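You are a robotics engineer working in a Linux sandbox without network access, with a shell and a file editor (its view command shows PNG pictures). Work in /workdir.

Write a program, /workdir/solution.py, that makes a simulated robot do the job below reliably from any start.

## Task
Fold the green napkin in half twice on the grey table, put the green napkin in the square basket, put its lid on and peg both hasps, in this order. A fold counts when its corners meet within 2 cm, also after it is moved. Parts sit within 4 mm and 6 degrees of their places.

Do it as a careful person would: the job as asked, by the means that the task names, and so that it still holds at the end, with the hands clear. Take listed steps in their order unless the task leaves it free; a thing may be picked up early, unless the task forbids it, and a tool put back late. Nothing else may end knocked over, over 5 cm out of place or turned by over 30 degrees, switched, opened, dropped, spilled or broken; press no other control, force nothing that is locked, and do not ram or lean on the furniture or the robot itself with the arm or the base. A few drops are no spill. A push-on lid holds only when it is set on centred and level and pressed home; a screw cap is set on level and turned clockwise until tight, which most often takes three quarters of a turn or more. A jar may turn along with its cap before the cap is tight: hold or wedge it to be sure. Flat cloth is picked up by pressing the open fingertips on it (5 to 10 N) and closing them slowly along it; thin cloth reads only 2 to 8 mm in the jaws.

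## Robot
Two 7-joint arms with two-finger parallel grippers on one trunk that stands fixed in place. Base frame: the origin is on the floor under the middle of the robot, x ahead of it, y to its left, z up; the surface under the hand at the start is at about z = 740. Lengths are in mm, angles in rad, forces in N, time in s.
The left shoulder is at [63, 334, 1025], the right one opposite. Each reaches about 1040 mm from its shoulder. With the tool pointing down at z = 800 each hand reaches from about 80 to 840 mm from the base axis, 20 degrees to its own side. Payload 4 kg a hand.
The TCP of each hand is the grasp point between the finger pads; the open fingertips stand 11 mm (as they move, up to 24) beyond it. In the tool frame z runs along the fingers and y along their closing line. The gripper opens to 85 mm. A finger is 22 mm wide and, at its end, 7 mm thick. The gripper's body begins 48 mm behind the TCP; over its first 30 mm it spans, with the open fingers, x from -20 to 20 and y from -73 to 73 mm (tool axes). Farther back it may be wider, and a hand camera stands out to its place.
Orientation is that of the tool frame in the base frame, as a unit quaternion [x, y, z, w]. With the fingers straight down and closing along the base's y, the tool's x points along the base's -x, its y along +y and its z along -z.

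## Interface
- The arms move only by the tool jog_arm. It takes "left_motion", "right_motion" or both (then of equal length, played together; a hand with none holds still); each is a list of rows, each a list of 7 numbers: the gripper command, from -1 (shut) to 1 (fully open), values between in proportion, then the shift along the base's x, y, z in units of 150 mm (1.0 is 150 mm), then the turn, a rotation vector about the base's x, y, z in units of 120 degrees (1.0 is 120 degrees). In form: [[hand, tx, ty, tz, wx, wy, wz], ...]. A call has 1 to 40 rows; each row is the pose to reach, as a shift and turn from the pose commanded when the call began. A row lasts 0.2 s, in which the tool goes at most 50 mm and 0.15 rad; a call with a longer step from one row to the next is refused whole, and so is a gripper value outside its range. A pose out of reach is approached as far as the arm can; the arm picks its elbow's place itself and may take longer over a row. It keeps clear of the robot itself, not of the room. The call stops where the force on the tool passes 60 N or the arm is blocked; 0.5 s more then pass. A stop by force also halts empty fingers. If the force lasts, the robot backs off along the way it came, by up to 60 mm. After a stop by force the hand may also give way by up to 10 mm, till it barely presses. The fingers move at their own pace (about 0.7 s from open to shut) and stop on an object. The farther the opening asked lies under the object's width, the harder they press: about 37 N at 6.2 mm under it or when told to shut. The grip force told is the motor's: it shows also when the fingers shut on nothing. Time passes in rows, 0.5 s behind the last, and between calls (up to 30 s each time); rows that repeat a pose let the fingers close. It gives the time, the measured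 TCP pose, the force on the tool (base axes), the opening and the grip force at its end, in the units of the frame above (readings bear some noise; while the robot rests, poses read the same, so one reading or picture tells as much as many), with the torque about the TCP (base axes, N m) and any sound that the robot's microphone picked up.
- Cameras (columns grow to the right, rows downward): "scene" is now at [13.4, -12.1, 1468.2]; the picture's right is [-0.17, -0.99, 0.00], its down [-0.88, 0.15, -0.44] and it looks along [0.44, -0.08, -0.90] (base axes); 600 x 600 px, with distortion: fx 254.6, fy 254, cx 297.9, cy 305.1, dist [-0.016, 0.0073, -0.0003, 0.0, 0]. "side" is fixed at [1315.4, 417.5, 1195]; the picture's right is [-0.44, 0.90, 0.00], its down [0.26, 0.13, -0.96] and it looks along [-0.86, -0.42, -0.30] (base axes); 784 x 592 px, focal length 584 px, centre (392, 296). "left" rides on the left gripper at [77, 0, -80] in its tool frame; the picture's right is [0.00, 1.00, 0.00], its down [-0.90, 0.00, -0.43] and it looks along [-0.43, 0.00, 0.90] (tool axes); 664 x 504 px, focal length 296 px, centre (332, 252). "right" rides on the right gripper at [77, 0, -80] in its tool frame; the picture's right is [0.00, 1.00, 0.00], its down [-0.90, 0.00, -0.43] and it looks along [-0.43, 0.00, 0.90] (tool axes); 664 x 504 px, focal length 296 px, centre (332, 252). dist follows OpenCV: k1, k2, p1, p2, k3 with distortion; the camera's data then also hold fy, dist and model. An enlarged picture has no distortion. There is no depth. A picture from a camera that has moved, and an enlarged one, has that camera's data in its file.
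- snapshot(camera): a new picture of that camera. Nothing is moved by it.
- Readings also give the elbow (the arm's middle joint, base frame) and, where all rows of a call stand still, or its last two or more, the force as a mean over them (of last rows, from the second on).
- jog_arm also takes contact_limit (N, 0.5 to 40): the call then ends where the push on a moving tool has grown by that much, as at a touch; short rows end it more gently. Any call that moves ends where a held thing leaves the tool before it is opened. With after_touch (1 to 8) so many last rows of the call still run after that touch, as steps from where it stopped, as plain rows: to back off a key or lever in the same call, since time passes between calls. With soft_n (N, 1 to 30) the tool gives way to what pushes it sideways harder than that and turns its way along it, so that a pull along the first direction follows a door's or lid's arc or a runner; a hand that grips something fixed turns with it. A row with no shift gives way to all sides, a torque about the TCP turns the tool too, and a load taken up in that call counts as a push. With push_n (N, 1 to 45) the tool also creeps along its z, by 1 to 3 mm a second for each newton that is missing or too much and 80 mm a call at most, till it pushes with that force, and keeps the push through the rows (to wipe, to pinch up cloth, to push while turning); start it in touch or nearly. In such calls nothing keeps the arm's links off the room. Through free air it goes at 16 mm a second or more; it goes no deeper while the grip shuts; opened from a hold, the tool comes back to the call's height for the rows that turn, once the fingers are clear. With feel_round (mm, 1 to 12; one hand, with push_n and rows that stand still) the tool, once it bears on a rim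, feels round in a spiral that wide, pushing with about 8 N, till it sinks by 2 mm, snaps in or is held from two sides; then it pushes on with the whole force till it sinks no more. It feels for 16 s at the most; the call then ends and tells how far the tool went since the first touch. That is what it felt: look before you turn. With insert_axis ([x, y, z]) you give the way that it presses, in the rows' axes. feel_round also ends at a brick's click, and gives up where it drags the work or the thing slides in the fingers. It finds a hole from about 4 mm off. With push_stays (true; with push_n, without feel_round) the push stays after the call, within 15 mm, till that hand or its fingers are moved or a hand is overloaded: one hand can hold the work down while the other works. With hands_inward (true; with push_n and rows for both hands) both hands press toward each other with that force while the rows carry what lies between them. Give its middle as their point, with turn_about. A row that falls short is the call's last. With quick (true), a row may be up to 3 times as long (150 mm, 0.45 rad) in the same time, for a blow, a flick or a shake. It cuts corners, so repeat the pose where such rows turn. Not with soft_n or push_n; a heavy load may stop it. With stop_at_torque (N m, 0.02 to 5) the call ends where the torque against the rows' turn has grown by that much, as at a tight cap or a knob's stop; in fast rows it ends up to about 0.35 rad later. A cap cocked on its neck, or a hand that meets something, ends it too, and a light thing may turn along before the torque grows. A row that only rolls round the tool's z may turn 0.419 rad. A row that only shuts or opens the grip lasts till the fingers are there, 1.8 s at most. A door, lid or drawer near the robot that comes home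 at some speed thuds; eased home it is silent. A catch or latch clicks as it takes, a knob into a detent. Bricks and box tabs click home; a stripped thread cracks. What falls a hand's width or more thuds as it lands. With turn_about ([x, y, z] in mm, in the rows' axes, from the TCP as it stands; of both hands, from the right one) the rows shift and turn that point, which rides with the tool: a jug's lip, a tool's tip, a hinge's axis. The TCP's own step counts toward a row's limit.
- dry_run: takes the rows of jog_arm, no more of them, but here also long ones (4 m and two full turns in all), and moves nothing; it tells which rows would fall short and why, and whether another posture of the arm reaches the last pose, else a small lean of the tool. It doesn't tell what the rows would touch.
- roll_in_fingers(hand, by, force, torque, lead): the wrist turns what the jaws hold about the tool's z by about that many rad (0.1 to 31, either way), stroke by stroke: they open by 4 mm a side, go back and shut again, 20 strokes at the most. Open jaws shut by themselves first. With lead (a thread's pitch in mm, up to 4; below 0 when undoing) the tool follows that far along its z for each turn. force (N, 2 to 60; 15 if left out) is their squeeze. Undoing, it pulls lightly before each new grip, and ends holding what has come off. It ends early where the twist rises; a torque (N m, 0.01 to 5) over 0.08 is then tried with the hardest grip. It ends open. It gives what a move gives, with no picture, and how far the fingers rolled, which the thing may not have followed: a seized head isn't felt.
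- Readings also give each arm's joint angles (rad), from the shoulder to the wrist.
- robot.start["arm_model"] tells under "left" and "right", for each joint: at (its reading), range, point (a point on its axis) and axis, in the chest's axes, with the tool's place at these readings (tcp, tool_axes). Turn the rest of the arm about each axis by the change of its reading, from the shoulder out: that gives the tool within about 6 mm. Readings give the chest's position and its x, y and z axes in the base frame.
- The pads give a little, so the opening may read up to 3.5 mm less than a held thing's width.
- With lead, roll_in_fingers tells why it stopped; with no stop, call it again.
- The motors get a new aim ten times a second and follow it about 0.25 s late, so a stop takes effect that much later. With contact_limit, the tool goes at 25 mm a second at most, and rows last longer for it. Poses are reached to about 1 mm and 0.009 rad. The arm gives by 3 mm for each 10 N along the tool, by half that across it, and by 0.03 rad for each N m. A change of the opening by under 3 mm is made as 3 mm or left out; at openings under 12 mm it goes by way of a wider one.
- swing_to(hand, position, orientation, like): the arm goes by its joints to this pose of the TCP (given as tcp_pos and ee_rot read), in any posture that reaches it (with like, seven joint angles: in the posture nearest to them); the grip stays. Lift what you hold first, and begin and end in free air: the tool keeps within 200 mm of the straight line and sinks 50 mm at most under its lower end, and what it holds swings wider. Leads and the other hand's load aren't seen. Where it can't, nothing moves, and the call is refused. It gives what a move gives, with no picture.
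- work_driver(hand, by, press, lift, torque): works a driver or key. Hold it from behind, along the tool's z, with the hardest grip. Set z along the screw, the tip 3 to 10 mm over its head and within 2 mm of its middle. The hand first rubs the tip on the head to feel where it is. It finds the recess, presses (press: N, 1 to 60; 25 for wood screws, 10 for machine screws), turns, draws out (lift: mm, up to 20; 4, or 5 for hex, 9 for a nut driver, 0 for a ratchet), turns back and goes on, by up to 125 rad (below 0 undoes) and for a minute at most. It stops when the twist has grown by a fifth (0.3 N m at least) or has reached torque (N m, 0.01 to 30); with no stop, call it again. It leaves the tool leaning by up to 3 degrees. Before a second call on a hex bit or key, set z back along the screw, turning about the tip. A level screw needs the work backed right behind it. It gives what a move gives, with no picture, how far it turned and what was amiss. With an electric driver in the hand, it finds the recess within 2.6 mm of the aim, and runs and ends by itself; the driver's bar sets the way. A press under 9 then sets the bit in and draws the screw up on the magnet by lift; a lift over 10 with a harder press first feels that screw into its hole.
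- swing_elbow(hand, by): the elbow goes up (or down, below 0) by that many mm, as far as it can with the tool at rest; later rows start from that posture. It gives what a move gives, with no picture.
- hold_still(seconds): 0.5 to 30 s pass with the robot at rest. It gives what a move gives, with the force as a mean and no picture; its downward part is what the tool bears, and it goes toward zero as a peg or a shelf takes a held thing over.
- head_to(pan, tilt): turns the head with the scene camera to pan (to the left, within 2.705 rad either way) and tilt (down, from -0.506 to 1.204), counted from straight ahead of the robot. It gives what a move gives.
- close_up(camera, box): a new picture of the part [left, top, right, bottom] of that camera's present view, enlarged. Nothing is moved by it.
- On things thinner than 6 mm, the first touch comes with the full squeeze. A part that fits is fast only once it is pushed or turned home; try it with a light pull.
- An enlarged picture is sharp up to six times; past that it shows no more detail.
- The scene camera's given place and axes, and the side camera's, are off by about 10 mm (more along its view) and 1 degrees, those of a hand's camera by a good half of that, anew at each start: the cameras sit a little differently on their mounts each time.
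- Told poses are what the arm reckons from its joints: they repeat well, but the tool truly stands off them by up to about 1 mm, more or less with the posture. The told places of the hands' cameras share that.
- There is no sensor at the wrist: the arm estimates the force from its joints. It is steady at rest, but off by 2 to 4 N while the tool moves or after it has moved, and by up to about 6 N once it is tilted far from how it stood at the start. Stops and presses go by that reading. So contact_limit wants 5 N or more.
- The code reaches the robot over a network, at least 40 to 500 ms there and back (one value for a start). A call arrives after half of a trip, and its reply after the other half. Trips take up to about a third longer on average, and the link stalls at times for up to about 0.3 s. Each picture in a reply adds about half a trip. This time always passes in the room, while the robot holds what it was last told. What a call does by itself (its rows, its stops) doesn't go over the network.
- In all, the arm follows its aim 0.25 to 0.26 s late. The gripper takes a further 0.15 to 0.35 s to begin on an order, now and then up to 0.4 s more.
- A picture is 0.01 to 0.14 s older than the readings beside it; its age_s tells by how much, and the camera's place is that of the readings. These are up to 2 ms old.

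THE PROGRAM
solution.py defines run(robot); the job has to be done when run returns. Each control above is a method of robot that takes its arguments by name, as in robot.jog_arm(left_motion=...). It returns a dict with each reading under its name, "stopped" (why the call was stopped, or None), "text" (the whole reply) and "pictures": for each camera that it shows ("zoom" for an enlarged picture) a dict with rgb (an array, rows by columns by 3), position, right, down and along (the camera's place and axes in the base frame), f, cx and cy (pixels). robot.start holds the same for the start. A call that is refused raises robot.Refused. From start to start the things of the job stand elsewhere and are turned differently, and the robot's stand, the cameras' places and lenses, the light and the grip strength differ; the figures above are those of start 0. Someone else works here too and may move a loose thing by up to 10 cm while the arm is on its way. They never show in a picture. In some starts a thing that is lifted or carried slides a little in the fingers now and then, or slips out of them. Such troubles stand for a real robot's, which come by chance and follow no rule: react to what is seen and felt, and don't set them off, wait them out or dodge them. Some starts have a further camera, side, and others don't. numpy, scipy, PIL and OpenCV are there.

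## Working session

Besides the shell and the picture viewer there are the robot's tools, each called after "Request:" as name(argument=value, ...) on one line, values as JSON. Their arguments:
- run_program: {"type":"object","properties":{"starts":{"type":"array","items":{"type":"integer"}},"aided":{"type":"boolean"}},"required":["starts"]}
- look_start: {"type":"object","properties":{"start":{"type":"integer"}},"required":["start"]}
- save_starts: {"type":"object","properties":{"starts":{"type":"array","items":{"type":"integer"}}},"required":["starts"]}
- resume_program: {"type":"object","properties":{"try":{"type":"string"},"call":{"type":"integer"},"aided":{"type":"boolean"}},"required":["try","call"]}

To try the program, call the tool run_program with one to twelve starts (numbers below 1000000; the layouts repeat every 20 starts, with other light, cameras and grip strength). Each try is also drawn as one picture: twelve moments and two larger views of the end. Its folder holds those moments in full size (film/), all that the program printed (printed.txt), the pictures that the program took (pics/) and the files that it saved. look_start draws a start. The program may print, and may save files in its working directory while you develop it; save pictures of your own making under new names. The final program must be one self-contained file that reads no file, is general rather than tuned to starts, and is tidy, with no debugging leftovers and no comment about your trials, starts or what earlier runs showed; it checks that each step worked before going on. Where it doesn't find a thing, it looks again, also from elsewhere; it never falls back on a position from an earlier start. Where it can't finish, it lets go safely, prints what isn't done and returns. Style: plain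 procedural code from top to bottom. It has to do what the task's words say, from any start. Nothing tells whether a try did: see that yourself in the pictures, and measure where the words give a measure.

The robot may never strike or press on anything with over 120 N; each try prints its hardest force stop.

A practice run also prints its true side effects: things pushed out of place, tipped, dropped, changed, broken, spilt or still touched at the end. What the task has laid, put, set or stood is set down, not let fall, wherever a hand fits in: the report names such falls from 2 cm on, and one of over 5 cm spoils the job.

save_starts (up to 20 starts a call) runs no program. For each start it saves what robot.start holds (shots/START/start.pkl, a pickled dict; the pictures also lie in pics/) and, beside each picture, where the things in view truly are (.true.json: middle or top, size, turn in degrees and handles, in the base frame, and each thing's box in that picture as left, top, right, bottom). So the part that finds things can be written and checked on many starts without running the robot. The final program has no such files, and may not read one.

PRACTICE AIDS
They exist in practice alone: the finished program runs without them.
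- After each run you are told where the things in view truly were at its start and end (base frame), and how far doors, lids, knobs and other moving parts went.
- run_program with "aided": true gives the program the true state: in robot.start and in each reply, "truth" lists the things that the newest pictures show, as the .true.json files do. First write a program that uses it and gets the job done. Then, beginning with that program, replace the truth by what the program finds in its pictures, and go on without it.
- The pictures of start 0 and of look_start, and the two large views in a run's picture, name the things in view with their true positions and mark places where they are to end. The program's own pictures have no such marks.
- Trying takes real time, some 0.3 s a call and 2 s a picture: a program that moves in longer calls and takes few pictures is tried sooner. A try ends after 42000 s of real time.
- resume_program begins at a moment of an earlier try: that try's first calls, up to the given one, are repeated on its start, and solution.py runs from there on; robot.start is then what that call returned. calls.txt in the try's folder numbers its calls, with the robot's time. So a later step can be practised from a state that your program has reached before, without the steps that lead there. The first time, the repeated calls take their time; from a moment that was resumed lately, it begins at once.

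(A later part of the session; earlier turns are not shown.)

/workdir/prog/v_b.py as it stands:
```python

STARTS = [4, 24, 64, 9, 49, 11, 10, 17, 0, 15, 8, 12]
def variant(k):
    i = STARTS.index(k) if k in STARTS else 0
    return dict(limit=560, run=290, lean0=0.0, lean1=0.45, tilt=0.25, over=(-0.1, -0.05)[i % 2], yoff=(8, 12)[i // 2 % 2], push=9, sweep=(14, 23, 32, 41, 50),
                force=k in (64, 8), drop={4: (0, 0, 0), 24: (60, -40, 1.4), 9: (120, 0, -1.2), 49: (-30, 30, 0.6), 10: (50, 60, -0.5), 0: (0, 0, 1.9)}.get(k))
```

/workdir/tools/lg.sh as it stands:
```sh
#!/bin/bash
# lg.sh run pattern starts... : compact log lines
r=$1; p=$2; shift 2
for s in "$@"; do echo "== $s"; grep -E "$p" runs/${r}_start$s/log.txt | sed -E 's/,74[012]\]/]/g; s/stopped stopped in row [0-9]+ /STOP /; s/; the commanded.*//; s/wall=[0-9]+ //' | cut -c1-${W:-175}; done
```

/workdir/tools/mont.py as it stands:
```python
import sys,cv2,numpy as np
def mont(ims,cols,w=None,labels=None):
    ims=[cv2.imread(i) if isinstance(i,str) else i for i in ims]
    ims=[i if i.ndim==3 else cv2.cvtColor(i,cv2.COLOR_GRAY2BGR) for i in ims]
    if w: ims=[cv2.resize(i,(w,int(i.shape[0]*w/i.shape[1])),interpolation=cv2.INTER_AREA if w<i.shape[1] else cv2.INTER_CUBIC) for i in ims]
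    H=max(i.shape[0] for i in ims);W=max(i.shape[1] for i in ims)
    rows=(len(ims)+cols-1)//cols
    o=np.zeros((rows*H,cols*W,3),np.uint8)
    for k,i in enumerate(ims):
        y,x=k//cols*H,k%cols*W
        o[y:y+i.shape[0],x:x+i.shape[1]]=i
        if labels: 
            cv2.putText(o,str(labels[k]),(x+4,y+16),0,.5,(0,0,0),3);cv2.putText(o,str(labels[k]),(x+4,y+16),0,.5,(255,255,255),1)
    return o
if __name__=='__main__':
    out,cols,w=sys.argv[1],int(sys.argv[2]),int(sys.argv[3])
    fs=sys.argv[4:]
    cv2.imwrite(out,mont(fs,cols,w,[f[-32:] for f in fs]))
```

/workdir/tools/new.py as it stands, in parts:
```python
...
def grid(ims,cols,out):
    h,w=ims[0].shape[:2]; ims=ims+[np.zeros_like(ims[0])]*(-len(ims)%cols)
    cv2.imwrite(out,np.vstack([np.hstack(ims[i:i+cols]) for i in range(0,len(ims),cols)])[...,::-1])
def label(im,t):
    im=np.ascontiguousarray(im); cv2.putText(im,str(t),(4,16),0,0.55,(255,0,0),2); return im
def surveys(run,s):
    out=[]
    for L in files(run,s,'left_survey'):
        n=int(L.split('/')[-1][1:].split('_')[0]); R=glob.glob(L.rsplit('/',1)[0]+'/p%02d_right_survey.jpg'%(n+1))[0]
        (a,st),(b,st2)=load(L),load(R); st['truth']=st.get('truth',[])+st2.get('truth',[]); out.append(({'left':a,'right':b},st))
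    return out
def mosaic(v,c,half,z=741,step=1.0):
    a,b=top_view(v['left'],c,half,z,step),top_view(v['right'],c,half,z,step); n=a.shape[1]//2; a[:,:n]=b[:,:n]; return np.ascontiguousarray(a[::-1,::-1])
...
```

View /workdir/v/a.jpg

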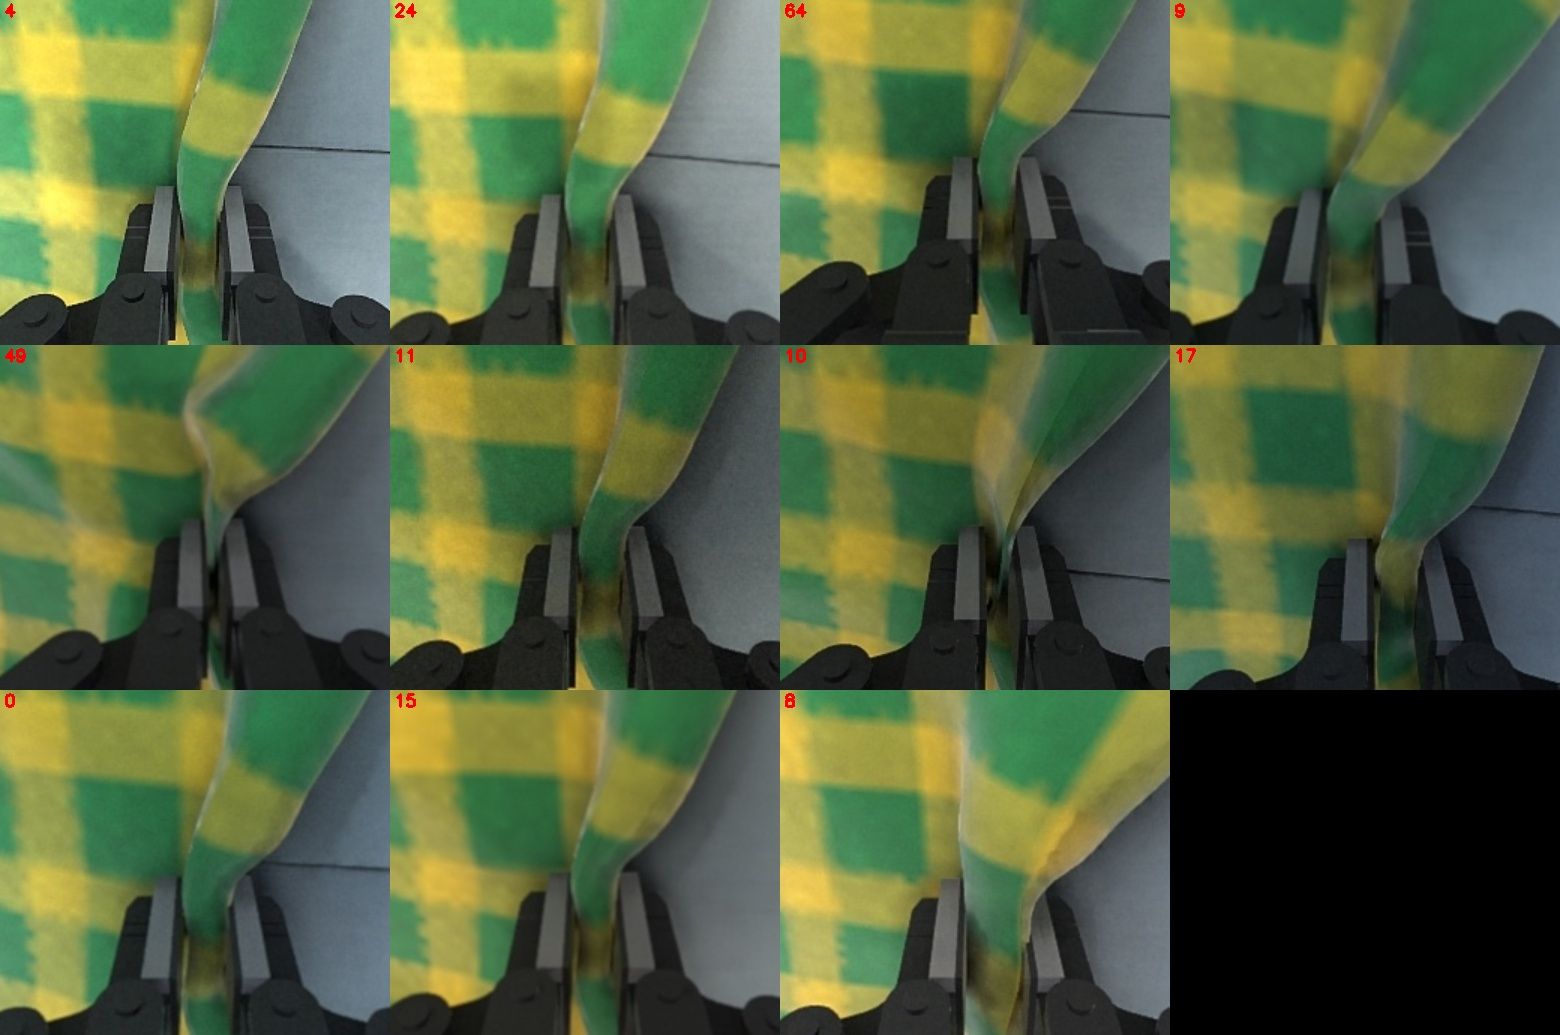

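View /workdir/runs/064_start64/zooms.jpg

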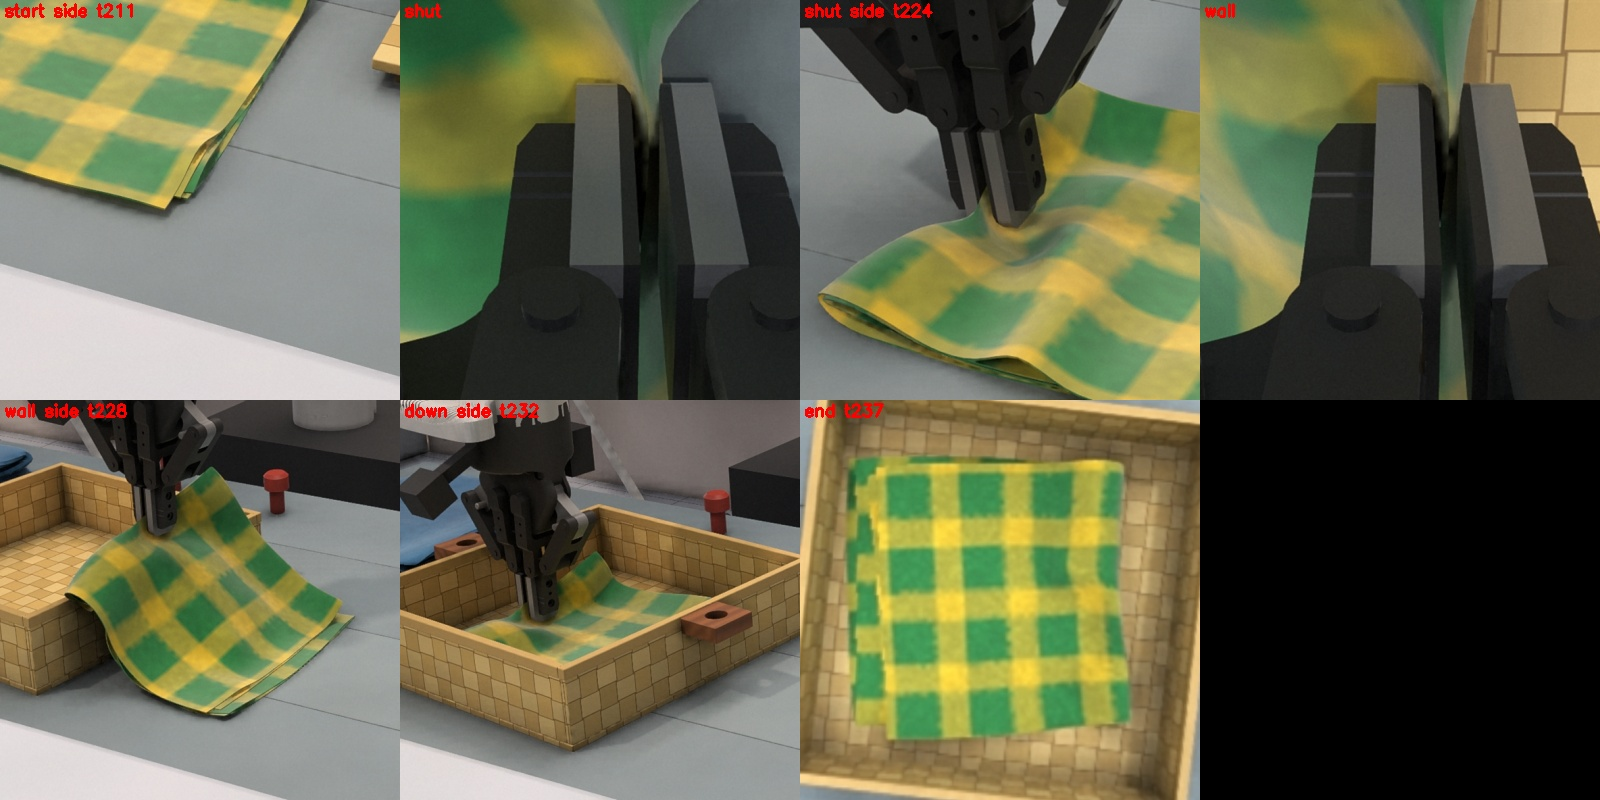

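```bash
cd /workdir && W=200 tools/lg.sh 065 "PACKET|SCOOP|Tshut|HAULED" 4 64 9 49 11 17 0 | cut -c1-170; ls runs/065_start4/film
```

```text
== 4
 204 PACKET share 1.02 contrast 0.11 top [700,280] lie -0.01 tip -2 beyond [5,1] MEET 21/21 D[686,270] CBA [4,7,1] [7,8,1] [19,8,4]
 218 SCOOP r [612.5,141.1,766.1] F[-2,-3,7] w11.2 g28 q7 -0.8
 218 ## Tshut p30 50.4/11.2 T [[708,278,744],[693,292,745],[690,290,743],[687,284]] top26
 228 HAULED r [567.7,-332.0,779.9] F[-1,2,5] w9.5 g28 q7 -0.3
 232 PACKET share 1.03 contrast 0.12 top [659,-200] lie -0.02 tip 1 beyond [5,15] MEET 23/23 D[646,-186,748] CBA [1,1,1] [1,1,2] [18,-14,2]
== 64
 212 PACKET share 1.01 contrast 0.12 top [696,285] lie -0.00 tip -1 beyond [5,0] MEET 20/20 D[689,268] CBA [4,8,0] [2,15,1] [12,16,4]
 227 SCOOP r [610.1,146.4,766.4] F[1,-3,6] w9.4 g41 q7 -0.7
 227 ## Tshut p30 50.3/9.4 T [[704,285,744],[691,297],[693,289],[690,281]] top24
 237 HAULED r [566.2,-330.4,780.4] F[-1,1,5] w2.7 g16 q7 -0.3
 243 PACKET share 1.05 contrast 0.05 top [662,-200] lie -0.12 tip -11 beyond [17,5] MEET 42/42 D[649,-194,748] CBA [3,-2,1] [2,0,2] [31,-28,-1]
 431 PACKET share 1.02 contrast 0.12 top [696,279] lie 0.01 tip -4 beyond [6,13] MEET 20/19 D[687,274] CBA [6,0,1] [4,16,0] [13,-1,4]
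 445 SCOOP r [609.0,147.5,765.5] F[0,-3,8] w2.3 g40 q7 -0.7
 454 PACKET share 0.97 contrast 0.09 top [707,300] lie -0.03 tip -11 beyond [-2,-3] MEET 32/32 D[692,288] CBA [5,-1,1] [6,6,2] [11,-26,4]
== 9
 262 PACKET share 0.98 contrast 0.12 top [649,244] lie 0.03 tip -3 beyond [5,1] MEET 15/14 D[647,231] CBA [5,4,0] [-2,13,1] [9,11,4]
 277 SCOOP r [571.6,104.9,766.2] F[1,-3,8] w11.9 g22 q7 -0.8
 277 ## Tshut p34 50.4/11.9 T [[669,234,744],[657,243],[663,234],[658,230]] top26
 288 HAULED r [580.5,-344.9,778.1] F[2,2,3] w8.6 g25 q7 -0.2
 292 PACKET share 1.03 contrast 0.13 top [657,-203] lie 0.10 tip 1 beyond [6,19] MEET 28/28 D[641,-193,751] CBA [3,2,1] [-4,4,2] [19,-13,-1]
 525 PACKET share 1.00 contrast 0.12 top [646,243] lie 0.07 tip -1 beyond [6,14] MEET 27/27 D[649,229] CBA [5,2,0] [-1,27,0] [7,11,3]
 540 SCOOP r [576.9,104.9,766.0] F[1,-6,7] w13.0 g25 q7 -0.8
 540 ## Tshut p57 50.4/13.0 T [[650,241],[656,250,744],[648,268],[655,243]] top28
 551 HAULED r [580.3,-344.4,777.2] F[0,1,2] w12.2 g25 q7 -0.3
 556 PACKET share 1.03 contrast 0.10 top [652,-169] lie 0.10 tip -12 beyond [-3,2] MEET 39/38 D[646,-188,746] CBA [5,2,0] [-5,18,8] [7,-19,3]
== 49
 176 PACKET share 1.00 contrast 0.12 top [660,233] lie -0.03 tip -1 beyond [3,1] MEET 16/16 D[649,225] CBA [-2,10,0] [2,8,0] [14,8,1]
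 190 SCOOP r [573.2,98.6,765.6] F[2,-1,7] w3.6 g7 q7 -0.8
 190 ## Tshut p26 50.3/3.6 T [[673,217],[659,234],[655,236],[657,226]] top28
 201 HAULED r [580.5,-345.8,778.2] F[2,1,2] w3.6 g7 q7 -0.2
 207 PACKET share 1.02 contrast 0.06 top [661,-195] lie 0.06 tip -16 beyond [8,4] MEET 40/40 D[646,-192,747] CBA [-2,0,1] [-1,0,2] [23,-30,1]
 415 PACKET share 0.98 contrast 0.12 top [658,237] lie -0.01 tip -4 beyond [5,2] MEET 15/15 D[648,233] CBA [5,-1,0] [3,6,0] [15,0,2]
 430 SCOOP r [571.6,100.1,766.1] F[2,-3,7] w14.5 g24 q7 -0.8
 430 ## Tshut p45 50.0/14.5 T [[653,245],[652,251],[663,244,744],[649,246]] top21
 441 HAULED r [579.1,-345.4,776.8] F[1,1,-1] w13.9 g24 q7 -0.3
 445 PACKET share 1.00 contrast 0.13 top [651,-199] lie 0.11 tip -0 beyond [4,11] MEET 15/14 D[645,-190,746] CBA [2,0,1] [1,-6,2] [9,-11,5]
== 11
 570 PACKET share 0.99 contrast 0.12 top [586,303] lie 0.01 tip -3 beyond [4,0] MEET 12/11 D[585,292] CBA [-2,7,1] [-6,9,2] [3,9,7]
 583 SCOOP r [503.4,162.1,766.1] F[2,-4,8] w12.0 g21 q7 -0.8
 583 ## Tshut p54 50.0/12.0 T [[592,301,748],[580,312,746],[584,310,745],[586,303]] top22
 594 HAULED r [547.6,-305.2,780.5] F[1,1,6] w3.2 g24 q7 -0.0
 598 PACKET share 1.05 contrast 0.05 top [592,-142] lie 0.28 tip -10 beyond [15,4] MEET 43/43 D[579,-144,753] CBA [1,0,1] [-2,1,2] [28,-30,-3]
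== 17
 286 PACKET share 0.97 contrast 0.13 top [596,272] lie 0.00 tip -0 beyond [3,6] MEET 11/11 D[596,277] CBA [3,-2,0] [0,4,3] [2,-7,4]
 300 SCOOP r [514.8,137.9,765.5] F[0,-3,9] w10.3 g38 q7 -0.8
 300 ## Tshut p36 50.2/10.3 T [[595,289,744],[599,284],[595,285],[596,279,745]] top26
 310 HAULED r [469.6,-308.7,779.4] F[1,-1,5] w3.4 g11 q7 -0.3
 314 PACKET share 0.97 contrast 0.14 top [553,-183] lie -0.05 tip 7 beyond [8,21] MEET 20/20 D[564,-165,746] CBA [0,0,1] [-6,2,4] [-13,-15,5]
 522 PACKET share 0.95 contrast 0.13 top [595,282] lie 0.00 tip -2 beyond [4,2] MEET 17/16 D[596,277] CBA [1,4,1] [-11,11,6] [3,8,5]
 537 SCOOP r [510.6,147.4,765.5] F[0,-3,7] w9.9 g38 q7 -0.8
 537 ## Tshut p57 50.5/9.9 T [[602,290],[601,287],[610,281],[588,295,753]] top27
 547 HAULED r [471.0,-307.7,779.4] F[0,1,4] w8.4 g32 q7 -0.3
 552 PACKET share 1.03 contrast 0.13 top [566,-180] lie -0.03 tip -0 beyond [5,24] MEET 40/39 D[555,-160,748] CBA [2,1,1] [-13,2,11] [19,-21,-1]
== 0
 264 PACKET share 0.99 contrast 0.12 top [594,203] lie -0.04 tip -3 beyond [3,1] MEET 18/17 D[586,197] CBA [-5,4,0] [0,7,0] [12,5,6]
 277 SCOOP r [504.2,67.8,765.7] F[0,-5,7] w10.3 g34 q7 -0.9
 277 ## Tshut p36 50.4/10.3 T [[604,200,747],[593,207],[587,205],[592,201]] top24
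 287 HAULED r [562.3,-390.2,778.4] F[0,0,3] w8.7 g28 q7 -0.0
 292 PACKET share 1.05 contrast 0.12 top [619,-240] lie 0.26 tip -0 beyond [7,25] MEET 35/35 D[594,-225,748] CBA [0,0,1] [7,2,2] [27,-23,2]
00_0s.png
01_20s.png
02_45s.png
03_65s.png
04_85s.png
05_108s.png
06_137s.png
07_168s.png
08_204s.png
09_244s.png
10_306s.png
11_352s.png
```

```bash
cd /workdir && for i in 1 2 3 4 5 6 7; do echo "--- x_$i"; cat prog/x_$i.py | cut -c1-210; done; for r in 054 055 056 057 058 059; do ls -d runs/${r}_*; for d in runs/${r}_*; do grep -E "SCOOP|GATHER|Z |TOP|SPUN" $d/log.txt | sed -E 's/wall=[0-9]+ //; s/l \[[^|]*\| //' | cut -c1-150 | tail -12; done; done
```

```text
--- x_1
def run(robot):
    setup(robot)
    tip = np.array([338., 278.]); way = -np.pi / 4; inward = unit(way)
    hold = one_hand('left', tip + 66 * inward, way)
    direct(robot, hold, 44)
    carry(robot, [poses_of(hold, 800, -0.6 * inward, middle=hold['middle'] - 20 * inward)])
    zoom(robot, 'scene', 'up', 60)
    carry(robot, [poses_of(hold, z, -0.6 * inward, middle=hold['middle'] + s * inward) for s, z in ((-10, 778), (35, 762))], speed=100)
    zoom(robot, 'scene', 'mid', 60)
    carry(robot, [poses_of(hold, z, -0.6 * inward, middle=hold['middle'] + s * inward) for s, z in ((80, 750),)], speed=100)
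    zoom(robot, 'scene', 'low', 60)
    set_free(robot, 'left')
    move(robot, left=[pose('left', at((480, 224), 1026), tool(np.pi / 2)) + (50,)])
    zoom(robot, 'left', 'after', 90)
    rep('end')
--- x_2
def run(robot):
    setup(robot)
    rim, views = survey(robot)
    hold, ahead = edge_hold(rim, toward((1, 0), 300))
    log('HOLD', J(hold['middle']), hold['span'], ahead)
    if not pinch(robot, hold, 50): return
    draw_out(robot, hold, -1, 800)
    rim, views = survey(robot)
    zoom(robot, 'side', 'laid', 45); zoom(robot, 'left', 'laid', 45)
    tip = C3()[:2].copy(); way = np.pi / 4; out = unit(way)
    def look(tag):
        move(robot, left=[pose('left', at(tip - 55 * unit(np.pi / 2), 860), tool(np.pi / 2)) + (50,)])
        zoom(robot, 'left', tag, 45); zoom(robot, 'side', tag, 45)
    hold = one_hand('left', tip - 25 * out, way - np.pi / 2)
    carry(robot, [poses_of(hold, z, width=0) for z in (800, 744)])
    carry(robot, [poses_of(hold, 744, middle=tip + 12 * out)], speed=50)
    zoom(robot, 'side', 'swept', 45)
    stroke(robot, hold, [(0 * UP, 0)] * 6, push_n=10)
    rep('pressed')
    stroke(robot, hold, [(z * UP, 0) for z in (10, 40)])
    look('after1')
    note(robot.hold_still(seconds=2)); zoom(robot, 'side', 'later', 45)
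--- x_3
def run(robot):
    setup(robot)
    rim, views = survey(robot)
    hold, ahead = edge_hold(rim, toward((1, 0), 300))
    log('HOLD', J(hold['middle']), hold['span'], ahead)
    if not pinch(robot, hold, 50): return
    lane, near = scene["lane"], scene["near"]
    hold["span"] *= 0.98
    carry(robot, [poses_of(hold, 800)])
    bring(robot, hold, 800, np.array([235, lane]), np.pi / 2, 1090)
    carry(robot, [poses_of(hold, 1090, span=345)], contact_limit=5)
    hold["span"] = length(tip_of("left") - tip_of("right")) - 5
    def go(path, speed=200): carry(robot, [poses_of(hold, z, middle=np.array([x, lane])) for x, z in path], speed=speed)
    go([(235, 940), (300, 900), (400, 830), (500, 780)])
    zoom(robot, 'scene', 'over', 45)
    go([(555, 775)], 100); zoom(robot, 'scene', '555', 45)
    go([(570, 772)], 100); zoom(robot, 'scene', '570', 45)
    go([(585, 772)], 100); zoom(robot, 'scene', '585', 45)
    go([(600, 772)], 100); zoom(robot, 'scene', '600', 45)
    go([(650, 770), (650, 760), (632, 745)]); zoom(robot, 'scene', '650', 45)
    rows = [(0, 0)] * 3 + [(w / 2, w) for w in (14, 23, 32, 41, 50)] + [(40, 50), (55, 50), (70, 50)]
    stroke(robot, hold, [(np.array([ahead * x, 0, 0]), w) for x, w in rows], push_n=6)
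    stroke(robot, hold, [(25 * UP, 50), (60 * UP, 50)])
    rim, views = survey(robot)
    four_sided(rim)
    zoom(robot, 'left', 'laid', 45)
--- x_4
def run(robot):
    setup(robot)
    zoom(robot, 'side', 'start', 70)
    tip = V['c'][:2].copy(); inward = unit(-0.75 * np.pi)
    step_aside(robot, 'right')
    hold = gather(robot, 'left', tip + 80 * inward, inward, 52)
    zoom(robot, 'side', 'shut', 70)
    carry(robot, [poses_of(hold, 800)], speed=120)
    zoom(robot, 'side', 'up', 70)
    m = np.array([500., 100.])
    carry(robot, [poses_of(hold, 900, middle=hold['middle'] + 50 * inward), poses_of(hold, 990, middle=m)], speed=150)
    zoom(robot, 'side', 'hang', 150, (0, 0, -100)); zoom(robot, 'scene', 'hang', 150, (0, 0, -100))
    carry(robot, [poses_of(hold, z, middle=m - s * inward) for s, z in ((0, 915), (40, 890), (110, 830), (180, 765), (190, 748))], speed=150)
    zoom(robot, 'side', 'laid', 150, (-60, -60, 0))
    rows = [(0, 0)] * 3 + [(w / 2, w) for w in (14, 23, 32, 41, 50)] + [(25, 50)] * 2
    stroke(robot, hold, [(at(-inward * x, 0), w) for x, w in rows], push_n=6)
    stroke(robot, hold, [(25 * UP, 50), (60 * UP, 50), (100 * UP, 50)])
    zoom(robot, 'side', 'end', 70); zoom(robot, 'scene', 'end', 150, (-80, -80, 0))
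--- x_5
def run(robot):
    setup(robot); V['path'] = PATH
    rim, views = survey(robot, 85)
    top(robot, 'left', 'start', rim.mean(0))
    step_aside(robot, 'right')
    spin(robot, 'left', corners_of(rim).mean(0), np.pi / 2)
    rim, views = survey(robot, 85)
    top(robot, 'left', 'spun', rim.mean(0), 150)
    move(robot, left=[pose("left", at((540, scene["lane"] + 300), 1000), tool(0, (0, 0.5)))])
    hold = scoop(robot, rim)
    zoom(robot, 'side', 'shut', 150)
    if hold:
        haul(robot, hold)
        look_down(robot, 'right', scene['basket'][0], 1075)
        top(robot, 'right', 'end', scene['basket'][0])
--- x_6
def run(robot):
    setup(robot)
    zoom(robot, 'side', 'start', 70)
    step_aside(robot, 'right')
    for share in (0.5, 1):
        mid, inward = lie_now()
        spin(robot, 'left', mid, share * nearest(np.pi / 2 - heading(inward), 0, 2 * np.pi), share * ((615, 130) - mid))
        zoom(robot, 'side', 'spun', 70); log('lie', J(lie_now()[0]), heading(lie_now()[1]))
    move(robot, left=[pose("left", at((540, scene["lane"] + 300), 1000), tool(0, (0, 0.5)))])
    mid, inward = lie_now()
    tip = V['c'][:2] + ((V['cs'][:, :2] - V['c'][:2]) @ inward).min() * inward
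    hold = scoop2(robot, tip, inward, 55, 67)
    zoom(robot, 'side', 'shut', 70)
    haul2(robot, hold, PATH, hold['middle'] + 110 * inward, (2, 4))
    look_down(robot, 'right', scene['basket'][0], 1075)
    top(robot, 'right', 'end', scene['basket'][0])
    zoom(robot, 'right', 'end', 60)
--- x_7
def run(robot):
    setup(robot); hold = held(); V['order'] = [3, 2, 1, 0]
    first = unit(hold['line'] - np.pi / 2); m = hold['middle']
    carry(robot, [poses_of(hold, z, middle=m - s * first) for s, z in ((0, 770), (20, 830), (70, 900), (130, 950), (150, 1010))], speed=150)
    zoom(robot, 'side', 'hang', 150, (0, 0, -20))
    way = heading(in_basket(-1, -1) - in_basket(0, 0)); hold['line'] = way + np.pi / 2
    hold['line'] = nearest(hold['line'], yaw_of('right'), 2 * np.pi)
    carry(robot, [poses_of(hold, 1030, middle=in_basket(50, 50))], speed=150)
    zoom(robot, 'side', 'over', 150, (0, 0, -20)); zoom(robot, 'scene', 'over', 150, (0, 0, -20))
    carry(robot, [poses_of(hold, z, middle=in_basket(s, s)) for s, z in ((55, 955), (30, 925), (0, 885))], speed=120)
    zoom(robot, 'side', 'half', 150, (0, 0, 20))
    carry(robot, [poses_of(hold, z, middle=in_basket(s, s)) for s, z in ((-30, 835), (-52, 785), (-62, 753))], speed=120)
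    zoom(robot, 'side', 'down', 150, (0, 0, 20))
    release(robot, hold, way); finish(robot)
runs/054_start64
 211 Z start side MEET 17/17 D[673,273,742] CBA [3,-1,0] [5,-3,1] [16,-5,2] tip [480,310,1026] w50.3/50.3
 224 GATHER l [627.3,216.5,766.7] F[4,1,8] w2.0 g41 q7 0.3
 224 Z shut side MEET 11/9 D[647,248,741] CBA [4,-2,0] [4,-5,3] [0,-9,7] tip [628,217,742] w2.0/50.3
 226 Z up side MEET 39/38 D[652,255,746] CBA [3,-3,0] [-32,-17,11] [-20,-14,15] tip [623,216,794] w2.0/50.3
 229 Z hang side MEET 232/100 D[598,130,746] CBA [0,-4,-1] [-100,-7,208] [-87,-4,213] tip [500,100,991] w2.0/50.3
 229 Z hang scene MEET 232/100 D[598,130,746] CBA [0,-4,-1] [-100,-7,208] [-87,-4,212] tip [500,100,991] w2.0/50.3
 234 Z laid side MEET 145/145 D[601,132,743] CBA [-1,-3,-1] [34,103,-3] [58,129,6] tip [635,235,747] w2.0/50.3
 238 Z end side MEET 161/161 D[601,132,743] CBA [-1,-3,-1] [33,102,-3] [102,121,0] tip [652,252,843] w49.9/50.3
 238 Z end scene MEET 161/161 D[601,132,743] CBA [-1,-3,-1] [33,102,-3] [102,121,0] tip [652,252,843] w49.9/50.3
runs/055_start64
 212 TOP start MEET 17/17 D[673,273,742] CBA [3,-1,0] [5,-3,1] [16,-5,2]
 226 SPUN l [596.3,186.0,753.3] F[2,-1,5] w85.4 g0 q7 -0.8
 231 TOP spun MEET 16/16 D[510,265,743] CBA [0,3,-1] [2,5,0] [5,15,1]
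 243 SCOOP r [543.4,128.8,766.6] F[-1,-3,8] w3.1 g15 q7 -1.6
 243 Z shut side MEET 16/16 D[506,260,743] CBA [1,4,0] [3,5,1] [5,15,1] tip [540,394,1000] w50.3/3.1
 258 TOP end MEET 77/77 D[503,-203,746] CBA [73,-8,2] [-3,3,0] [7,15,1]
runs/056_start64
 211 Z start side MEET 17/17 D[673,273,742] CBA [3,-1,0] [5,-3,1] [16,-5,2] tip [480,310,1026] w50.3/50.3
 223 SPUN l [601.0,122.6,752.8] F[0,0,7] w86.2 g2 q7 0.6
 227 Z spun side MEET 21/21 D[707,49,743] CBA [-1,-4,-1] [-3,-6,0] [-13,-16,0] tip [539,395,1000] w85.0/50.3
 237 SCOOP r [704.0,72.1,767.3] F[1,-3,8] w3.9 g6 q7 -0.6
 237 Z shut side MEET 31/30 D[707,70,741] CBA [-2,-1,-1] [-9,3,8] [-30,-5,5] tip [539,394,1000] w85.0/3.9
 241 Z h2 side MEET 264/256 D[707,26,746] CBA [-1,-5,-1] [-95,-222,75] [-116,-228,65] tip [540,394,1000] w85.0/1.6
 243 Z h4 side MEET 215/209 D[645,-122,745] CBA [-2,-2,0] [-55,-188,58] [-76,-195,49] tip [540,394,1000] w85.0/1.6
 250 TOP end MEET 223/223 D[596,-151,744] CBA [-1,-1,0] [-120,-188,9] [-140,-170,2]
 250 Z end right MEET 223/223 D[596,-151,744] CBA [-1,-1,0] [-120,-188,9] [-140,-170,2] tip [539,394,1000] w85.0/85.0
runs/057_start64
 211 Z start side MEET 17/17 D[673,273,742] CBA [3,-1,0] [5,-3,1] [16,-5,2] tip [480,310,1026] w50.3/50.3
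 221 SPUN l [608.4,158.2,752.8] F[-1,0,7] w85.4 g1 q7 0.2
 223 Z spun side MEET 18/18 D[725,174,742] CBA [2,-3,-1] [2,-6,1] [6,-17,1] tip [606,158,815] w85.0/50.3
 231 SPUN l [617.1,130.4,752.8] F[0,-2,8] w85.4 g1 q7 0.4
 232 Z spun side MEET 21/21 D[690,45,742] CBA [-1,-3,0] [-4,-5,1] [-14,-15,1] tip [616,131,814] w85.0/50.3
 245 SCOOP r [661.7,80.1,767.2] F[1,-4,8] w3.5 g6 q7 -0.1
 245 Z shut side MEET 41/40 D[669,84,746] CBA [13,-19,9] [-4,-3,4] [-27,-16,18] tip [539,394,1000] w85.0/3.5
 248 Z h2 side MEET 98/54 D[629,-199,816] CBA [9,33,-65] [-4,0,5] [-34,1,17] tip [540,394,1000] w85.0/3.5
 251 Z h4 side MEET 168/157 D[606,-314,797] CBA [32,148,-46] [-4,1,5] [-34,6,16] tip [540,394,1000] w85.0/3.1
 258 TOP end MEET 283/282 D[491,-362,766] CBA [180,204,21] [-15,0,-2] [-28,28,3]
 258 Z end right MEET 283/282 D[491,-362,766] CBA [180,204,21] [-15,0,-2] [-28,28,3] tip [540,394,1000] w85.0/85.0
runs/058_start64
 246 Z hang side MEET 38/31 D[614,288,861] CBA [-18,19,21] [-14,19,24] [-21,23,22] tip [540,394,1000] w50.3/3.1
 251 Z over side MEET 52/45 D[604,-177,887] CBA [-28,19,23] [-26,18,24] [-39,23,26] tip [540,394,1000] w50.3/3.1
 251 Z over scene MEET 52/44 D[605,-176,886] CBA [-27,19,23] [-25,19,25] [-38,23,27] tip [540,394,1000] w50.3/3.1
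 254 Z half side MEET 64/64 D[557,-253,752] CBA [-40,42,10] [-41,44,14] [-43,47,10] tip [540,394,1000] w50.3/3.1
 257 Z down side MEET 80/80 D[553,-257,750] CBA [-41,51,-4] [-45,51,-4] [-30,74,-4] tip [540,394,1000] w50.3/3.1
 262 TOP end MEET 82/82 D[554,-257,751] CBA [-44,52,-5] [-48,52,-5] [-35,74,-5]
runs/059_start64
 211 Z start side MEET 17/17 D[673,273,742] CBA [3,-1,0] [5,-3,1] [16,-5,2] tip [480,310,1026] w50.3/50.3
 218 SCOOP r [538.2,113.7,767.8] F[-2,1,8] w5.5 g6 q7 -2.3
 218 Z shut side MEET 12/12 D[677,268,743] CBA [3,-1,-1] [6,-3,0] [11,-5,1] tip [533,256,743] w2.3/5.5
 222 Z hang side MEET 148/135 D[628,148,754] CBA [-6,-16,0] [37,108,53] [38,112,59] tip [654,258,968] w2.3/2.3
 222 Z hang left MEET 145/133 D[631,150,753] CBA [-6,-16,1] [34,106,54] [35,110,60] tip [654,258,968] w2.3/2.3
 227 Z over side MEET 150/138 D[640,-302,757] CBA [-13,-33,0] [40,89,55] [52,89,58] tip [675,-212,970] w2.3/2.3
 230 Z half scene MEET 104/104 D[636,-291,746] CBA [-7,-36,8] [14,66,0] [34,53,0] tip [615,-206,858] w2.3/2.3
 232 Z down side MEET 117/117 D[630,-292,746] CBA [-2,-37,8] [14,79,0] [30,57,1] tip [526,-195,754] w2.3/2.3
 243 TOP end MEET 118/118 D[629,-291,746] CBA [-1,-40,8] [15,77,0] [28,60,3]
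```

```bash
cd /workdir && for r in 046 047 048 049 050 051 052 053; do for d in runs/${r}_*; do echo "== $d $(grep -m1 layout $d/log.txt | sed -E "s/.*layout [0-9]+ //; s/'//g" | cut -c1-0)"; grep -E "PACKET|SCOOP" $d/log.txt | sed -E 's/wall=[0-9]+ //; s/l \[[^|]*\| //; s/PACKET share.*tip/P tip/; s/SCOOP.* (w[0-9.]+).*/S \1/; s/D\[[-0-9,]*\] //' | cut -c5-100 | tr '\n' ';' | cut -c1-420; echo; done; done 2>/dev/null | grep -v '^$' | awk '/^==/{h=$2;next}{print h, $0}' | sed 's/runs\///; s/_start/:/; s/beyond/b/g; s/MEET/M/g; s/CBA//g' | cut -c1-330
```

```text
046:0  P tip -6 b [3,23] M 57/57  [-1,7,0] [-33,-40,3] [13,-20,3]; P tip -5 b [5,20] M 56/56  [-1,8,1] [-33,-38,1] [11,-17,4]; P tip -2 b [6,18] M 56/56  [-1,8,0] [-34,-37,0] [9,-14,4]; P tip -2 b [5,17] M 55/55  [-1,8,0] [-34,-36,0] [7,-12,5]; S w2.3; P tip -6 b [34,-3] M 42/41  [-6,3,-2] [-40,-9,7] [-12,-28,8];
046:12  P tip -4 b [4,4] M 11/11  [-4,1,2] [-1,-3,3] [5,-6,3]; S w3.0; P tip 2 b [18,4] M 21/21  [-11,3,-3] [-21,5,-3] [-20,2,-1]; P tip 1 b [19,5] M 20/20  [-10,2,-2] [-20,5,-3] [-20,2,-1]; P tip 2 b [19,5] M 22/22  [-12,2,-2] [-21,5,-3] [-21,2,-1]; P tip 1 b [20,5] M 22/22  [-10,1,0] [-21,4,2] [-20,0,4];
046:29  P tip -3 b [7,13] M 20/20  [0,-3,1] [2,7,2] [15,-8,2]; P tip -3 b [7,12] M 18/18  [0,-3,1] [2,6,2] [14,-8,2]; P tip -2 b [7,12] M 17/17  [0,-3,1] [2,7,2] [13,-7,2]; P tip -2 b [6,12] M 17/17  [0,-3,1] [2,7,2] [14,-6,2]; S w3.2; P tip 1 b [16,8] M 22/21  [-1,0,1] [-19,10,3] [-14,5,3]; P tip 1 b [16,8] M 22/21  [-1,0,0] [-
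046:44  P tip -3 b [7,6] M 19/19  [-4,3,0] [0,1,1] [11,-8,4]; S w3.6; P tip 3 b [10,4] M 13/13  [-6,5,0] [-12,5,0] [-8,1,2];
046:49  P tip -4 b [7,10] M 21/21  [1,3,5] [4,-6,3] [16,-11,5]; S w4.8; P tip 3 b [5,8] M 9/7  [-5,5,6] [-6,1,6] [-3,-3,6];
046:8  P tip -3 b [6,8] M 16/16  [0,1,0] [3,-3,3] [13,-8,3]; S w2.8; P tip 2 b [12,5] M 13/13  [-10,0,2] [-13,3,2] [-12,-1,4]; P tip 2 b [12,5] M 13/13  [-10,-1,1] [-13,2,2] [-12,-2,3]; P tip 3 b [13,5] M 13/12  [-9,-1,1] [-12,2,2] [-11,-2,3]; P tip 3 b [12,6] M 13/13  [-9,-1,1] [-13,2,2] [-12,-2,3];
053:0  P tip -4 b [3,13] M 30/30  [1,3,0] [-11,11,0] [14,-5,4]; P tip -4 b [4,13] M 29/29  [1,3,0] [-11,10,1] [14,-5,4]; S w3.2; P tip 3 b [10,11] M 23/23  [-7,4,0] [-20,12,1] [-10,0,4];
053:10  P tip -1 b [5,8] M 14/14  [1,-2,0] [-3,4,1] [5,-7,1]; P tip -0 b [5,8] M 13/13  [1,-2,0] [-3,4,1] [4,-7,1]; S w3.5; P tip 1 b [12,8] M 19/19  [-2,5,5] [-16,11,0] [-12,3,3];
053:17  P tip -1 b [3,5] M 9/8  [-1,3,1] [-3,-2,2] [5,-3,3]; P tip 0 b [5,7] M 7/7  [-1,3,1] [-3,-2,2] [3,-3,3]; S w2.7; P tip 9 b [19,13] M 20/19  [-4,2,-2] [-19,5,-6] [-17,-5,-4];
053:24  P tip -2 b [7,6] M 18/18  [3,2,2] [7,-4,1] [17,-6,4]; P tip -2 b [6,6] M 17/17  [3,3,2] [7,-4,1] [15,-7,4]; S w2.8; P tip 5 b [15,7] M 15/15  [2,4,1] [-13,2,-1] [-11,1,1];
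053:4  P tip -3 b [6,8] M 19/18  [6,6,1] [8,-1,1] [18,-2,5]; P tip -1 b [6,8] M 15/14  [6,6,1] [8,-1,1] [14,-2,5]; S w2.9; P tip 13 b [14,18] M 19/19  [-2,8,1] [-14,8,-1] [-10,-9,3];
053:49  P tip -5 b [5,8] M 20/19  [0,6,1] [7,-2,1] [15,-5,8]; P tip -2 b [5,9] M 18/17  [0,6,1] [7,-3,1] [12,-6,8]; S w5.3; P tip 3 b [9,8] M 11/10  [-6,7,0] [-9,4,1] [-10,-1,5];
053:64  P tip -3 b [5,4] M 17/17  [-3,1,0] [2,-2,1] [13,-4,2]; P tip -3 b [5,6] M 15/15  [-3,1,1] [2,-2,1] [11,-5,3]; S w4.3; P tip 6 b [15,9] M 17/16  [-7,6,0] [-13,9,0] [-16,2,3];
053:69  P tip -3 b [6,17] M 26/26  [4,-1,0] [8,-4,2] [18,-19,2]; P tip -4 b [6,26] M 41/41  [4,-2,0] [8,-5,3] [28,-30,0];
053:8  P tip -1 b [6,2] M 10/9  [4,2,1] [4,-2,2] [9,-1,5]; P tip -0 b [5,4] M 10/8  [4,1,1] [4,-2,2] [8,-2,5]; S w2.8; P tip 1 b [22,4] M 24/24  [-9,1,1] [-23,7,2] [-22,5,6];
053:9  P tip -3 b [6,9] M 17/16  [-2,2,2] [0,-6,2] [11,-8,4]; P tip -2 b [5,10] M 15/15  [-2,1,2] [0,-7,2] [9,-9,3]; S w2.5; P tip 18 b [19,21] M 23/23  [-10,8,4] [-19,6,4] [-19,-12,1];
```

```bash
cd /workdir && sed -n '/^def scoop/,/^def fetch_out/p' prog_064/e_fold.py; cat prog_064/v_b.py
```

```text
def scoop(robot, rim):
    """Takes all four layers at the packet's closed corner: one finger pins them while the other raises the corner against it."""
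    outline = corners_of(rim)
    inward = unit(heading(outline[0] - outline[2]))
    pinned = outline[2] + (((rim - outline[2]) @ inward).min() + 45) * inward
    hold = one_hand("right", pinned, heading(inward) - np.pi / 2)

    def at_opening(width):
        return poses_of(hold, TABLE_Z - shortening(width), middle=pinned - width / 2 * inward)["right"][:2]

    first, rot = at_opening(57)
    if not move(robot, right=[(first + z * UP, rot, 57) for z in (80, 40, 4)]):
        widths = np.r_[[57] * 4, np.linspace(57, 8, 13), 4, 0, 0, 0]
        rows = [(at_opening(max(width, 4))[0] - first + where("right"), rot, order) for width, order in zip(widths, np.r_[widths[1:], 0])]
        play(robot, {"right": rows}, cloth=True, push_n=8)
        if gap("right") > 9:
            note(robot.hold_still(seconds=1))
    rep('SCOOP')  #D
    hold["middle"] = tip_of("right")[:2]
    if 1.8 < gap("right") < 15:
        return hold
    let_go(robot, hold)
    return None


def haul(robot, hold):
    """Draws the packet by its closed corner over the basket's left wall. The hand turns so that the rest always trails it."""
    trail = 110
    first, last = unit(hold["line"] - np.pi / 2), in_basket(0, 0) - in_basket(0, 1)
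    start, gate = hold["middle"] - trail * first, in_basket(45, 235 + trail)
    knots = np.array([start, start + first * length(gate - start) / 4, gate - last * length(gate - start) / 4, gate])
    steps = [poses_of(hold, 765)]
    for s in np.linspace(0, 1, 21)[1:]:
        tail = np.array([(1 - s) ** 3, 3 * s * (1 - s) ** 2, 3 * s * s * (1 - s), s ** 3]) @ knots
        way = heading(np.array([(1 - s) ** 2, 2 * s * (1 - s), s * s]) @ np.diff(knots, axis=0))
        steps.append(poses_of(hold, 765 + 10 * s ** 4, middle=tail + trail * unit(way), line=way + np.pi / 2))
    see(robot, 'Tshut')  #D
    carry(robot, steps, speed=150)
    see(robot, 'Tgate')  #D
    steps = []
    for u, v, z in V['path']:
        way = heading(in_basket(u, v) - tail)
        tail = in_basket(u, v) - trail * unit(way)
        steps.append(poses_of(hold, z, middle=in_basket(u, v), line=way + np.pi / 2))
    carry(robot, steps, speed=150)
    rep('HAULED')  #D
    stroke(robot, hold, [(at(unit(way) * w / 2, 0), w) for w in (14, 20, 20, 20)] + [(at(unit(way) * 10, z), 20) for z in (25, 50, 80, 120)])


def look_into_basket(robot):
    """The picture and the outline of the cloth that lies in the basket or over its wall, or None for that."""
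    pic = locate(robot, "right", "basket", RIM_Z, 2) or photo(robot, "right")
    centre = scene["basket"][0]
    rims = patches(opened(cloth_in(pic, centre, 200, TABLE_Z + 12), 2), centre)
    return pic, rims[0] if rims and area(rims[0]) > 0.05 * NAPKIN ** 2 else None


def fetch_out(robot, rim):

STARTS = [4, 24, 64, 9, 49, 69, 10, 17, 0, 15, 8, 12]
def variant(k):
    i = STARTS.index(k) if k in STARTS else 0
    iron = [((3, 0.78), (3, 0.3), (1, 0.3), (1, 0.78)), ((1, 0.3), (1, 0.78), (3, 0.78), (3, 0.3)), ((1, 0.3), (1, 0.78))][i % 3]
    return dict(iron=iron, limit=340, run=290, lean0=0.0, lean1=0.45, tilt=(0.2, 0.3)[i % 2], attempts=2, slack=2, nolid=True, once=True, over=(-0.1, -0.05)[i // 6],
                path=((44, 180, 812), (44, 130, 820), (44, 80, 820), (44, 20, 810), (32, -35, 795), (-8, -62, 775), (-62, -72, 753)))
```

```bash
cd /workdir && W=150 tools/lg.sh 065 "SHAPE|FLAT|HOLD|PRESS|FOLD1|INTRU|SHORT" 11 12 | sed -E 's/ T \[\[.*\]\]//; s/\]\] \[-?15,-?15\]//; s/skew (-?[0-9]+) .*/skew \1/; s/\(.left., .right.\)/LR/; s/PRESS.*/PRESS/'
```

```text
== 11
  64 SHAPE area 0.21 [-131,-149,-175,-219] stray 41 top67
  64 HOLD LR [578,74] span 130 line 1.11 {'right'} 1.0
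  96 SHAPE area 0.53 [5,-143,-48,-138] stray 15 top31
  96 HOLD LR [527,167] span 292 line -0.04 set() -1.0
 134 SHAPE area 0.71 [-187,-36,11,23] stray 31 top31
 134 HOLD LR [438,39] span 305 line 3.45 {'right', 'left'} -1.0
 166 SHAPE area 0.95 [-20,4,-1,-11] stray 3 top16
 166 FLAT missing [26,7,3,12,3,0,4,1] sides [343,349,350,345] skew -12
 166 HOLD LR [442,256] span 298 line -0.05 set() -1.0
 199 SHAPE area 0.98 [-9,-2,2,-1] stray 3 top14
 199 FLAT missing [6,0,2,30,2,1,3,0] sides [347,351,351,354] skew 5
 199 HOLD LR [568,133] span 318 line 1.63 {'right'} 1.0
 227 SHAPE area 0.96 [-33,-8,10,5] stray 5 top15
 227 HOLD LR [540,-20] span 318 line 3.13 {'right', 'left'} -1.0
 263 SHAPE area 1.00 [-4,1,1,3] stray 2 top9
 263 FLAT missing [20,4,0,1,-1,-1,0,1] sides [351,350,352,353] skew -7
 263 HOLD LR [455,245] span 325 line -0.09 set() -1.0
 293 SHAPE area 0.99 [-21,2,7,5] stray 4 top17
 293 FLAT missing [4,-1,1,20,1,0,5,-1] sides [348,353,354,351] skew 7
 293 HOLD LR [580,132] span 321 line 1.62 {'right'} 1.0
 320 SHAPE area 0.96 [-34,-5,9,6] stray 5 top17
 320 HOLD LR [536,-16] span 322 line 3.11 {'right', 'left'} -1.0
 363 SHAPE area 0.99 [-6,0,-2,7] stray 2 top9
 363 FLAT missing [17,1,1,4,-1,-2,3,0] sides [350,350,351,354] skew -8
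 363 HOLD LR [445,252] span 306 line -0.06 set() -1.0
 399 SHAPE area 0.96 [-45,1,8,5] stray 11 top18
 399 HOLD LR [573,130] span 323 line 1.64 {'right'} 1.0
 425 SHAPE area 0.96 [-33,-9,13,6] stray 5 top15
 425 HOLD LR [539,-18] span 321 line 3.12 {'right', 'left'} -1.0
 458 SHAPE area 1.00 [-3,-1,2,7] stray 2 top9
 458 FLAT missing [17,5,0,1,-1,-1,0,1] sides [351,351,353,354] skew -7
 458 HOLD LR [453,250] span 321 line -0.07 set() -1.0
 490 SHAPE area 0.97 [-30,2,4,6] stray 7 top18
 490 HOLD LR [575,130] span 320 line 1.63 {'right'} 1.0
 520 SHAPE area 1.00 [-5,-4,6,2] stray 2 top9
 520 FLAT missing [1,0,1,3,1,0,0,-1] sides [348,350,354,352] skew 1
 525 PRESS
 528 SHAPE area 1.00 [-6,-5,6,2] stray 2 top9
 528 FLAT missing [0,0,1,2,1,0,0,-1] sides [348,350,354,351] skew 1
 553 FOLD1 under [588,293] off [-1,1] beyond [2,2] contrast 0.11 top29
== 12
  94 SHAPE area 0.25 [-116,-105,-142,-141] stray 108 top54
  94 HOLD LR [619,109] span 178 line 1.32 {'right'} 1.0
 130 SHAPE area 0.71 [-19,-92,-30,-67] stray 19 top35
 130 HOLD LR [539,41] span 246 line 3.18 {'right', 'left'} -1.0
 172 SHAPE area 0.85 [-23,-19,-30,-38] stray 8 top21
 172 HOLD LR [562,242] span 299 line 0.01 set() -1.0
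 209 SHAPE area 0.98 [-9,-7,0,3] stray 3 top13
 209 FLAT missing [22,0,3,3,-1,0,3,1] sides [351,348,352,351] skew 1
 209 HOLD LR [568,272] span 311 line -0.07 set() -1.0
 248 SHAPE area 0.99 [-9,2,0,3] stray 4 top7
 248 FLAT missing [1,1,4,27,2,-1,3,0] sides [349,352,351,355] skew 1
 248 HOLD LR [681,167] span 322 line 1.59 {'right'} 1.0
 279 SHAPE area 0.91 [1,13,-77,3] stray 10 top31
 279 HOLD LR [443,142] span 319 line 1.58 {'right'} -1.0
 314 SHAPE area 0.99 [-13,5,1,3] stray 2 top12
 314 FLAT missing [2,18,2,5,0,-1,3,-1] sides [346,353,353,350] skew 5
 314 HOLD LR [549,3] span 274 line 3.14 {'right', 'left'} -1.0
 351 SHAPE area 0.90 [4,-14,-28,-32] stray 9 top20
 351 HOLD LR [569,241] span 315 line -0.13 set() -1.0
 393 SHAPE area 0.98 [-17,1,-2,4] stray 3 top11
 393 FLAT missing [1,14,3,6,-1,0,7,0] sides [346,352,353,350] skew 5
 393 HOLD LR [552,-2] span 278 line 3.12 {'right', 'left'} -1.0
 433 SHAPE area 0.95 [-34,3,4,-2] stray 4 top18
 433 HOLD LR [696,133] span 319 line 1.60 {'right'} 1.0
 467 SHAPE area 1.00 [-3,1,4,-3] stray 2 top6
 467 FLAT missing [1,1,0,4,-1,0,0,0] sides [351,352,353,350] skew -5
 473 PRESS
 476 SHAPE area 1.00 [-3,2,4,-3] stray 2 top6
 476 FLAT missing [1,2,0,5,-1,0,0,0] sides [351,352,353,350] skew -5
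 476 HOLD LR [548,9] span 271 line 3.14 {'right', 'left'} -1.0
 515 SHAPE area 0.82 [-23,-44,-28,-16] stray 35 top26
 515 HOLD LR [571,260] span 309 line -0.00 set() -1.0
 553 SHAPE area 0.98 [-15,1,3,-2] stray 5 top13
 553 FLAT missing [27,2,2,7,-1,0,4,1] sides [350,351,351,350] skew 4
 553 HOLD LR [576,266] span 318 line -0.09 set() -1.0
```

```bash
cd /workdir && cat > /tmp/a.py <<'E'
exec(open('/workdir/tools/new.py').read())
ims=[]
for s in (11,12):
    for v,st in surveys('065',s)[:14]:
        c=np.array([500,st['scene']['lane'] if 'scene' in st else 130.])
        ims.append(label(cv2.resize(mosaic(v,c,280),(280,280),interpolation=cv2.INTER_AREA),'%d t%d'%(s,st['t'])))
grid(ims,7,'/workdir/v/a.jpg')
E
python /tmp/a.py; sed -n 1,30p tools/ld.py
```

```text
import pickle,cv2,numpy as np,glob,sys
sys.path.insert(0,'/workdir/tools')
from mont import mont
def load(f):
    f=glob.glob(f)[0] if '*' in f else f
    f=f.rsplit('.',1)[0]
    pic,now,*rest=pickle.load(open(f+'.pkl','rb'))
    if rest: now['scene']=rest[0]
    pic['rgb']=cv2.imread(f+'.jpg')[...,::-1].copy()
    return pic,now
def tr(now,name='green napkin'):
    for t in now.get('truth',[]):
        if t['name']==name: return t
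```

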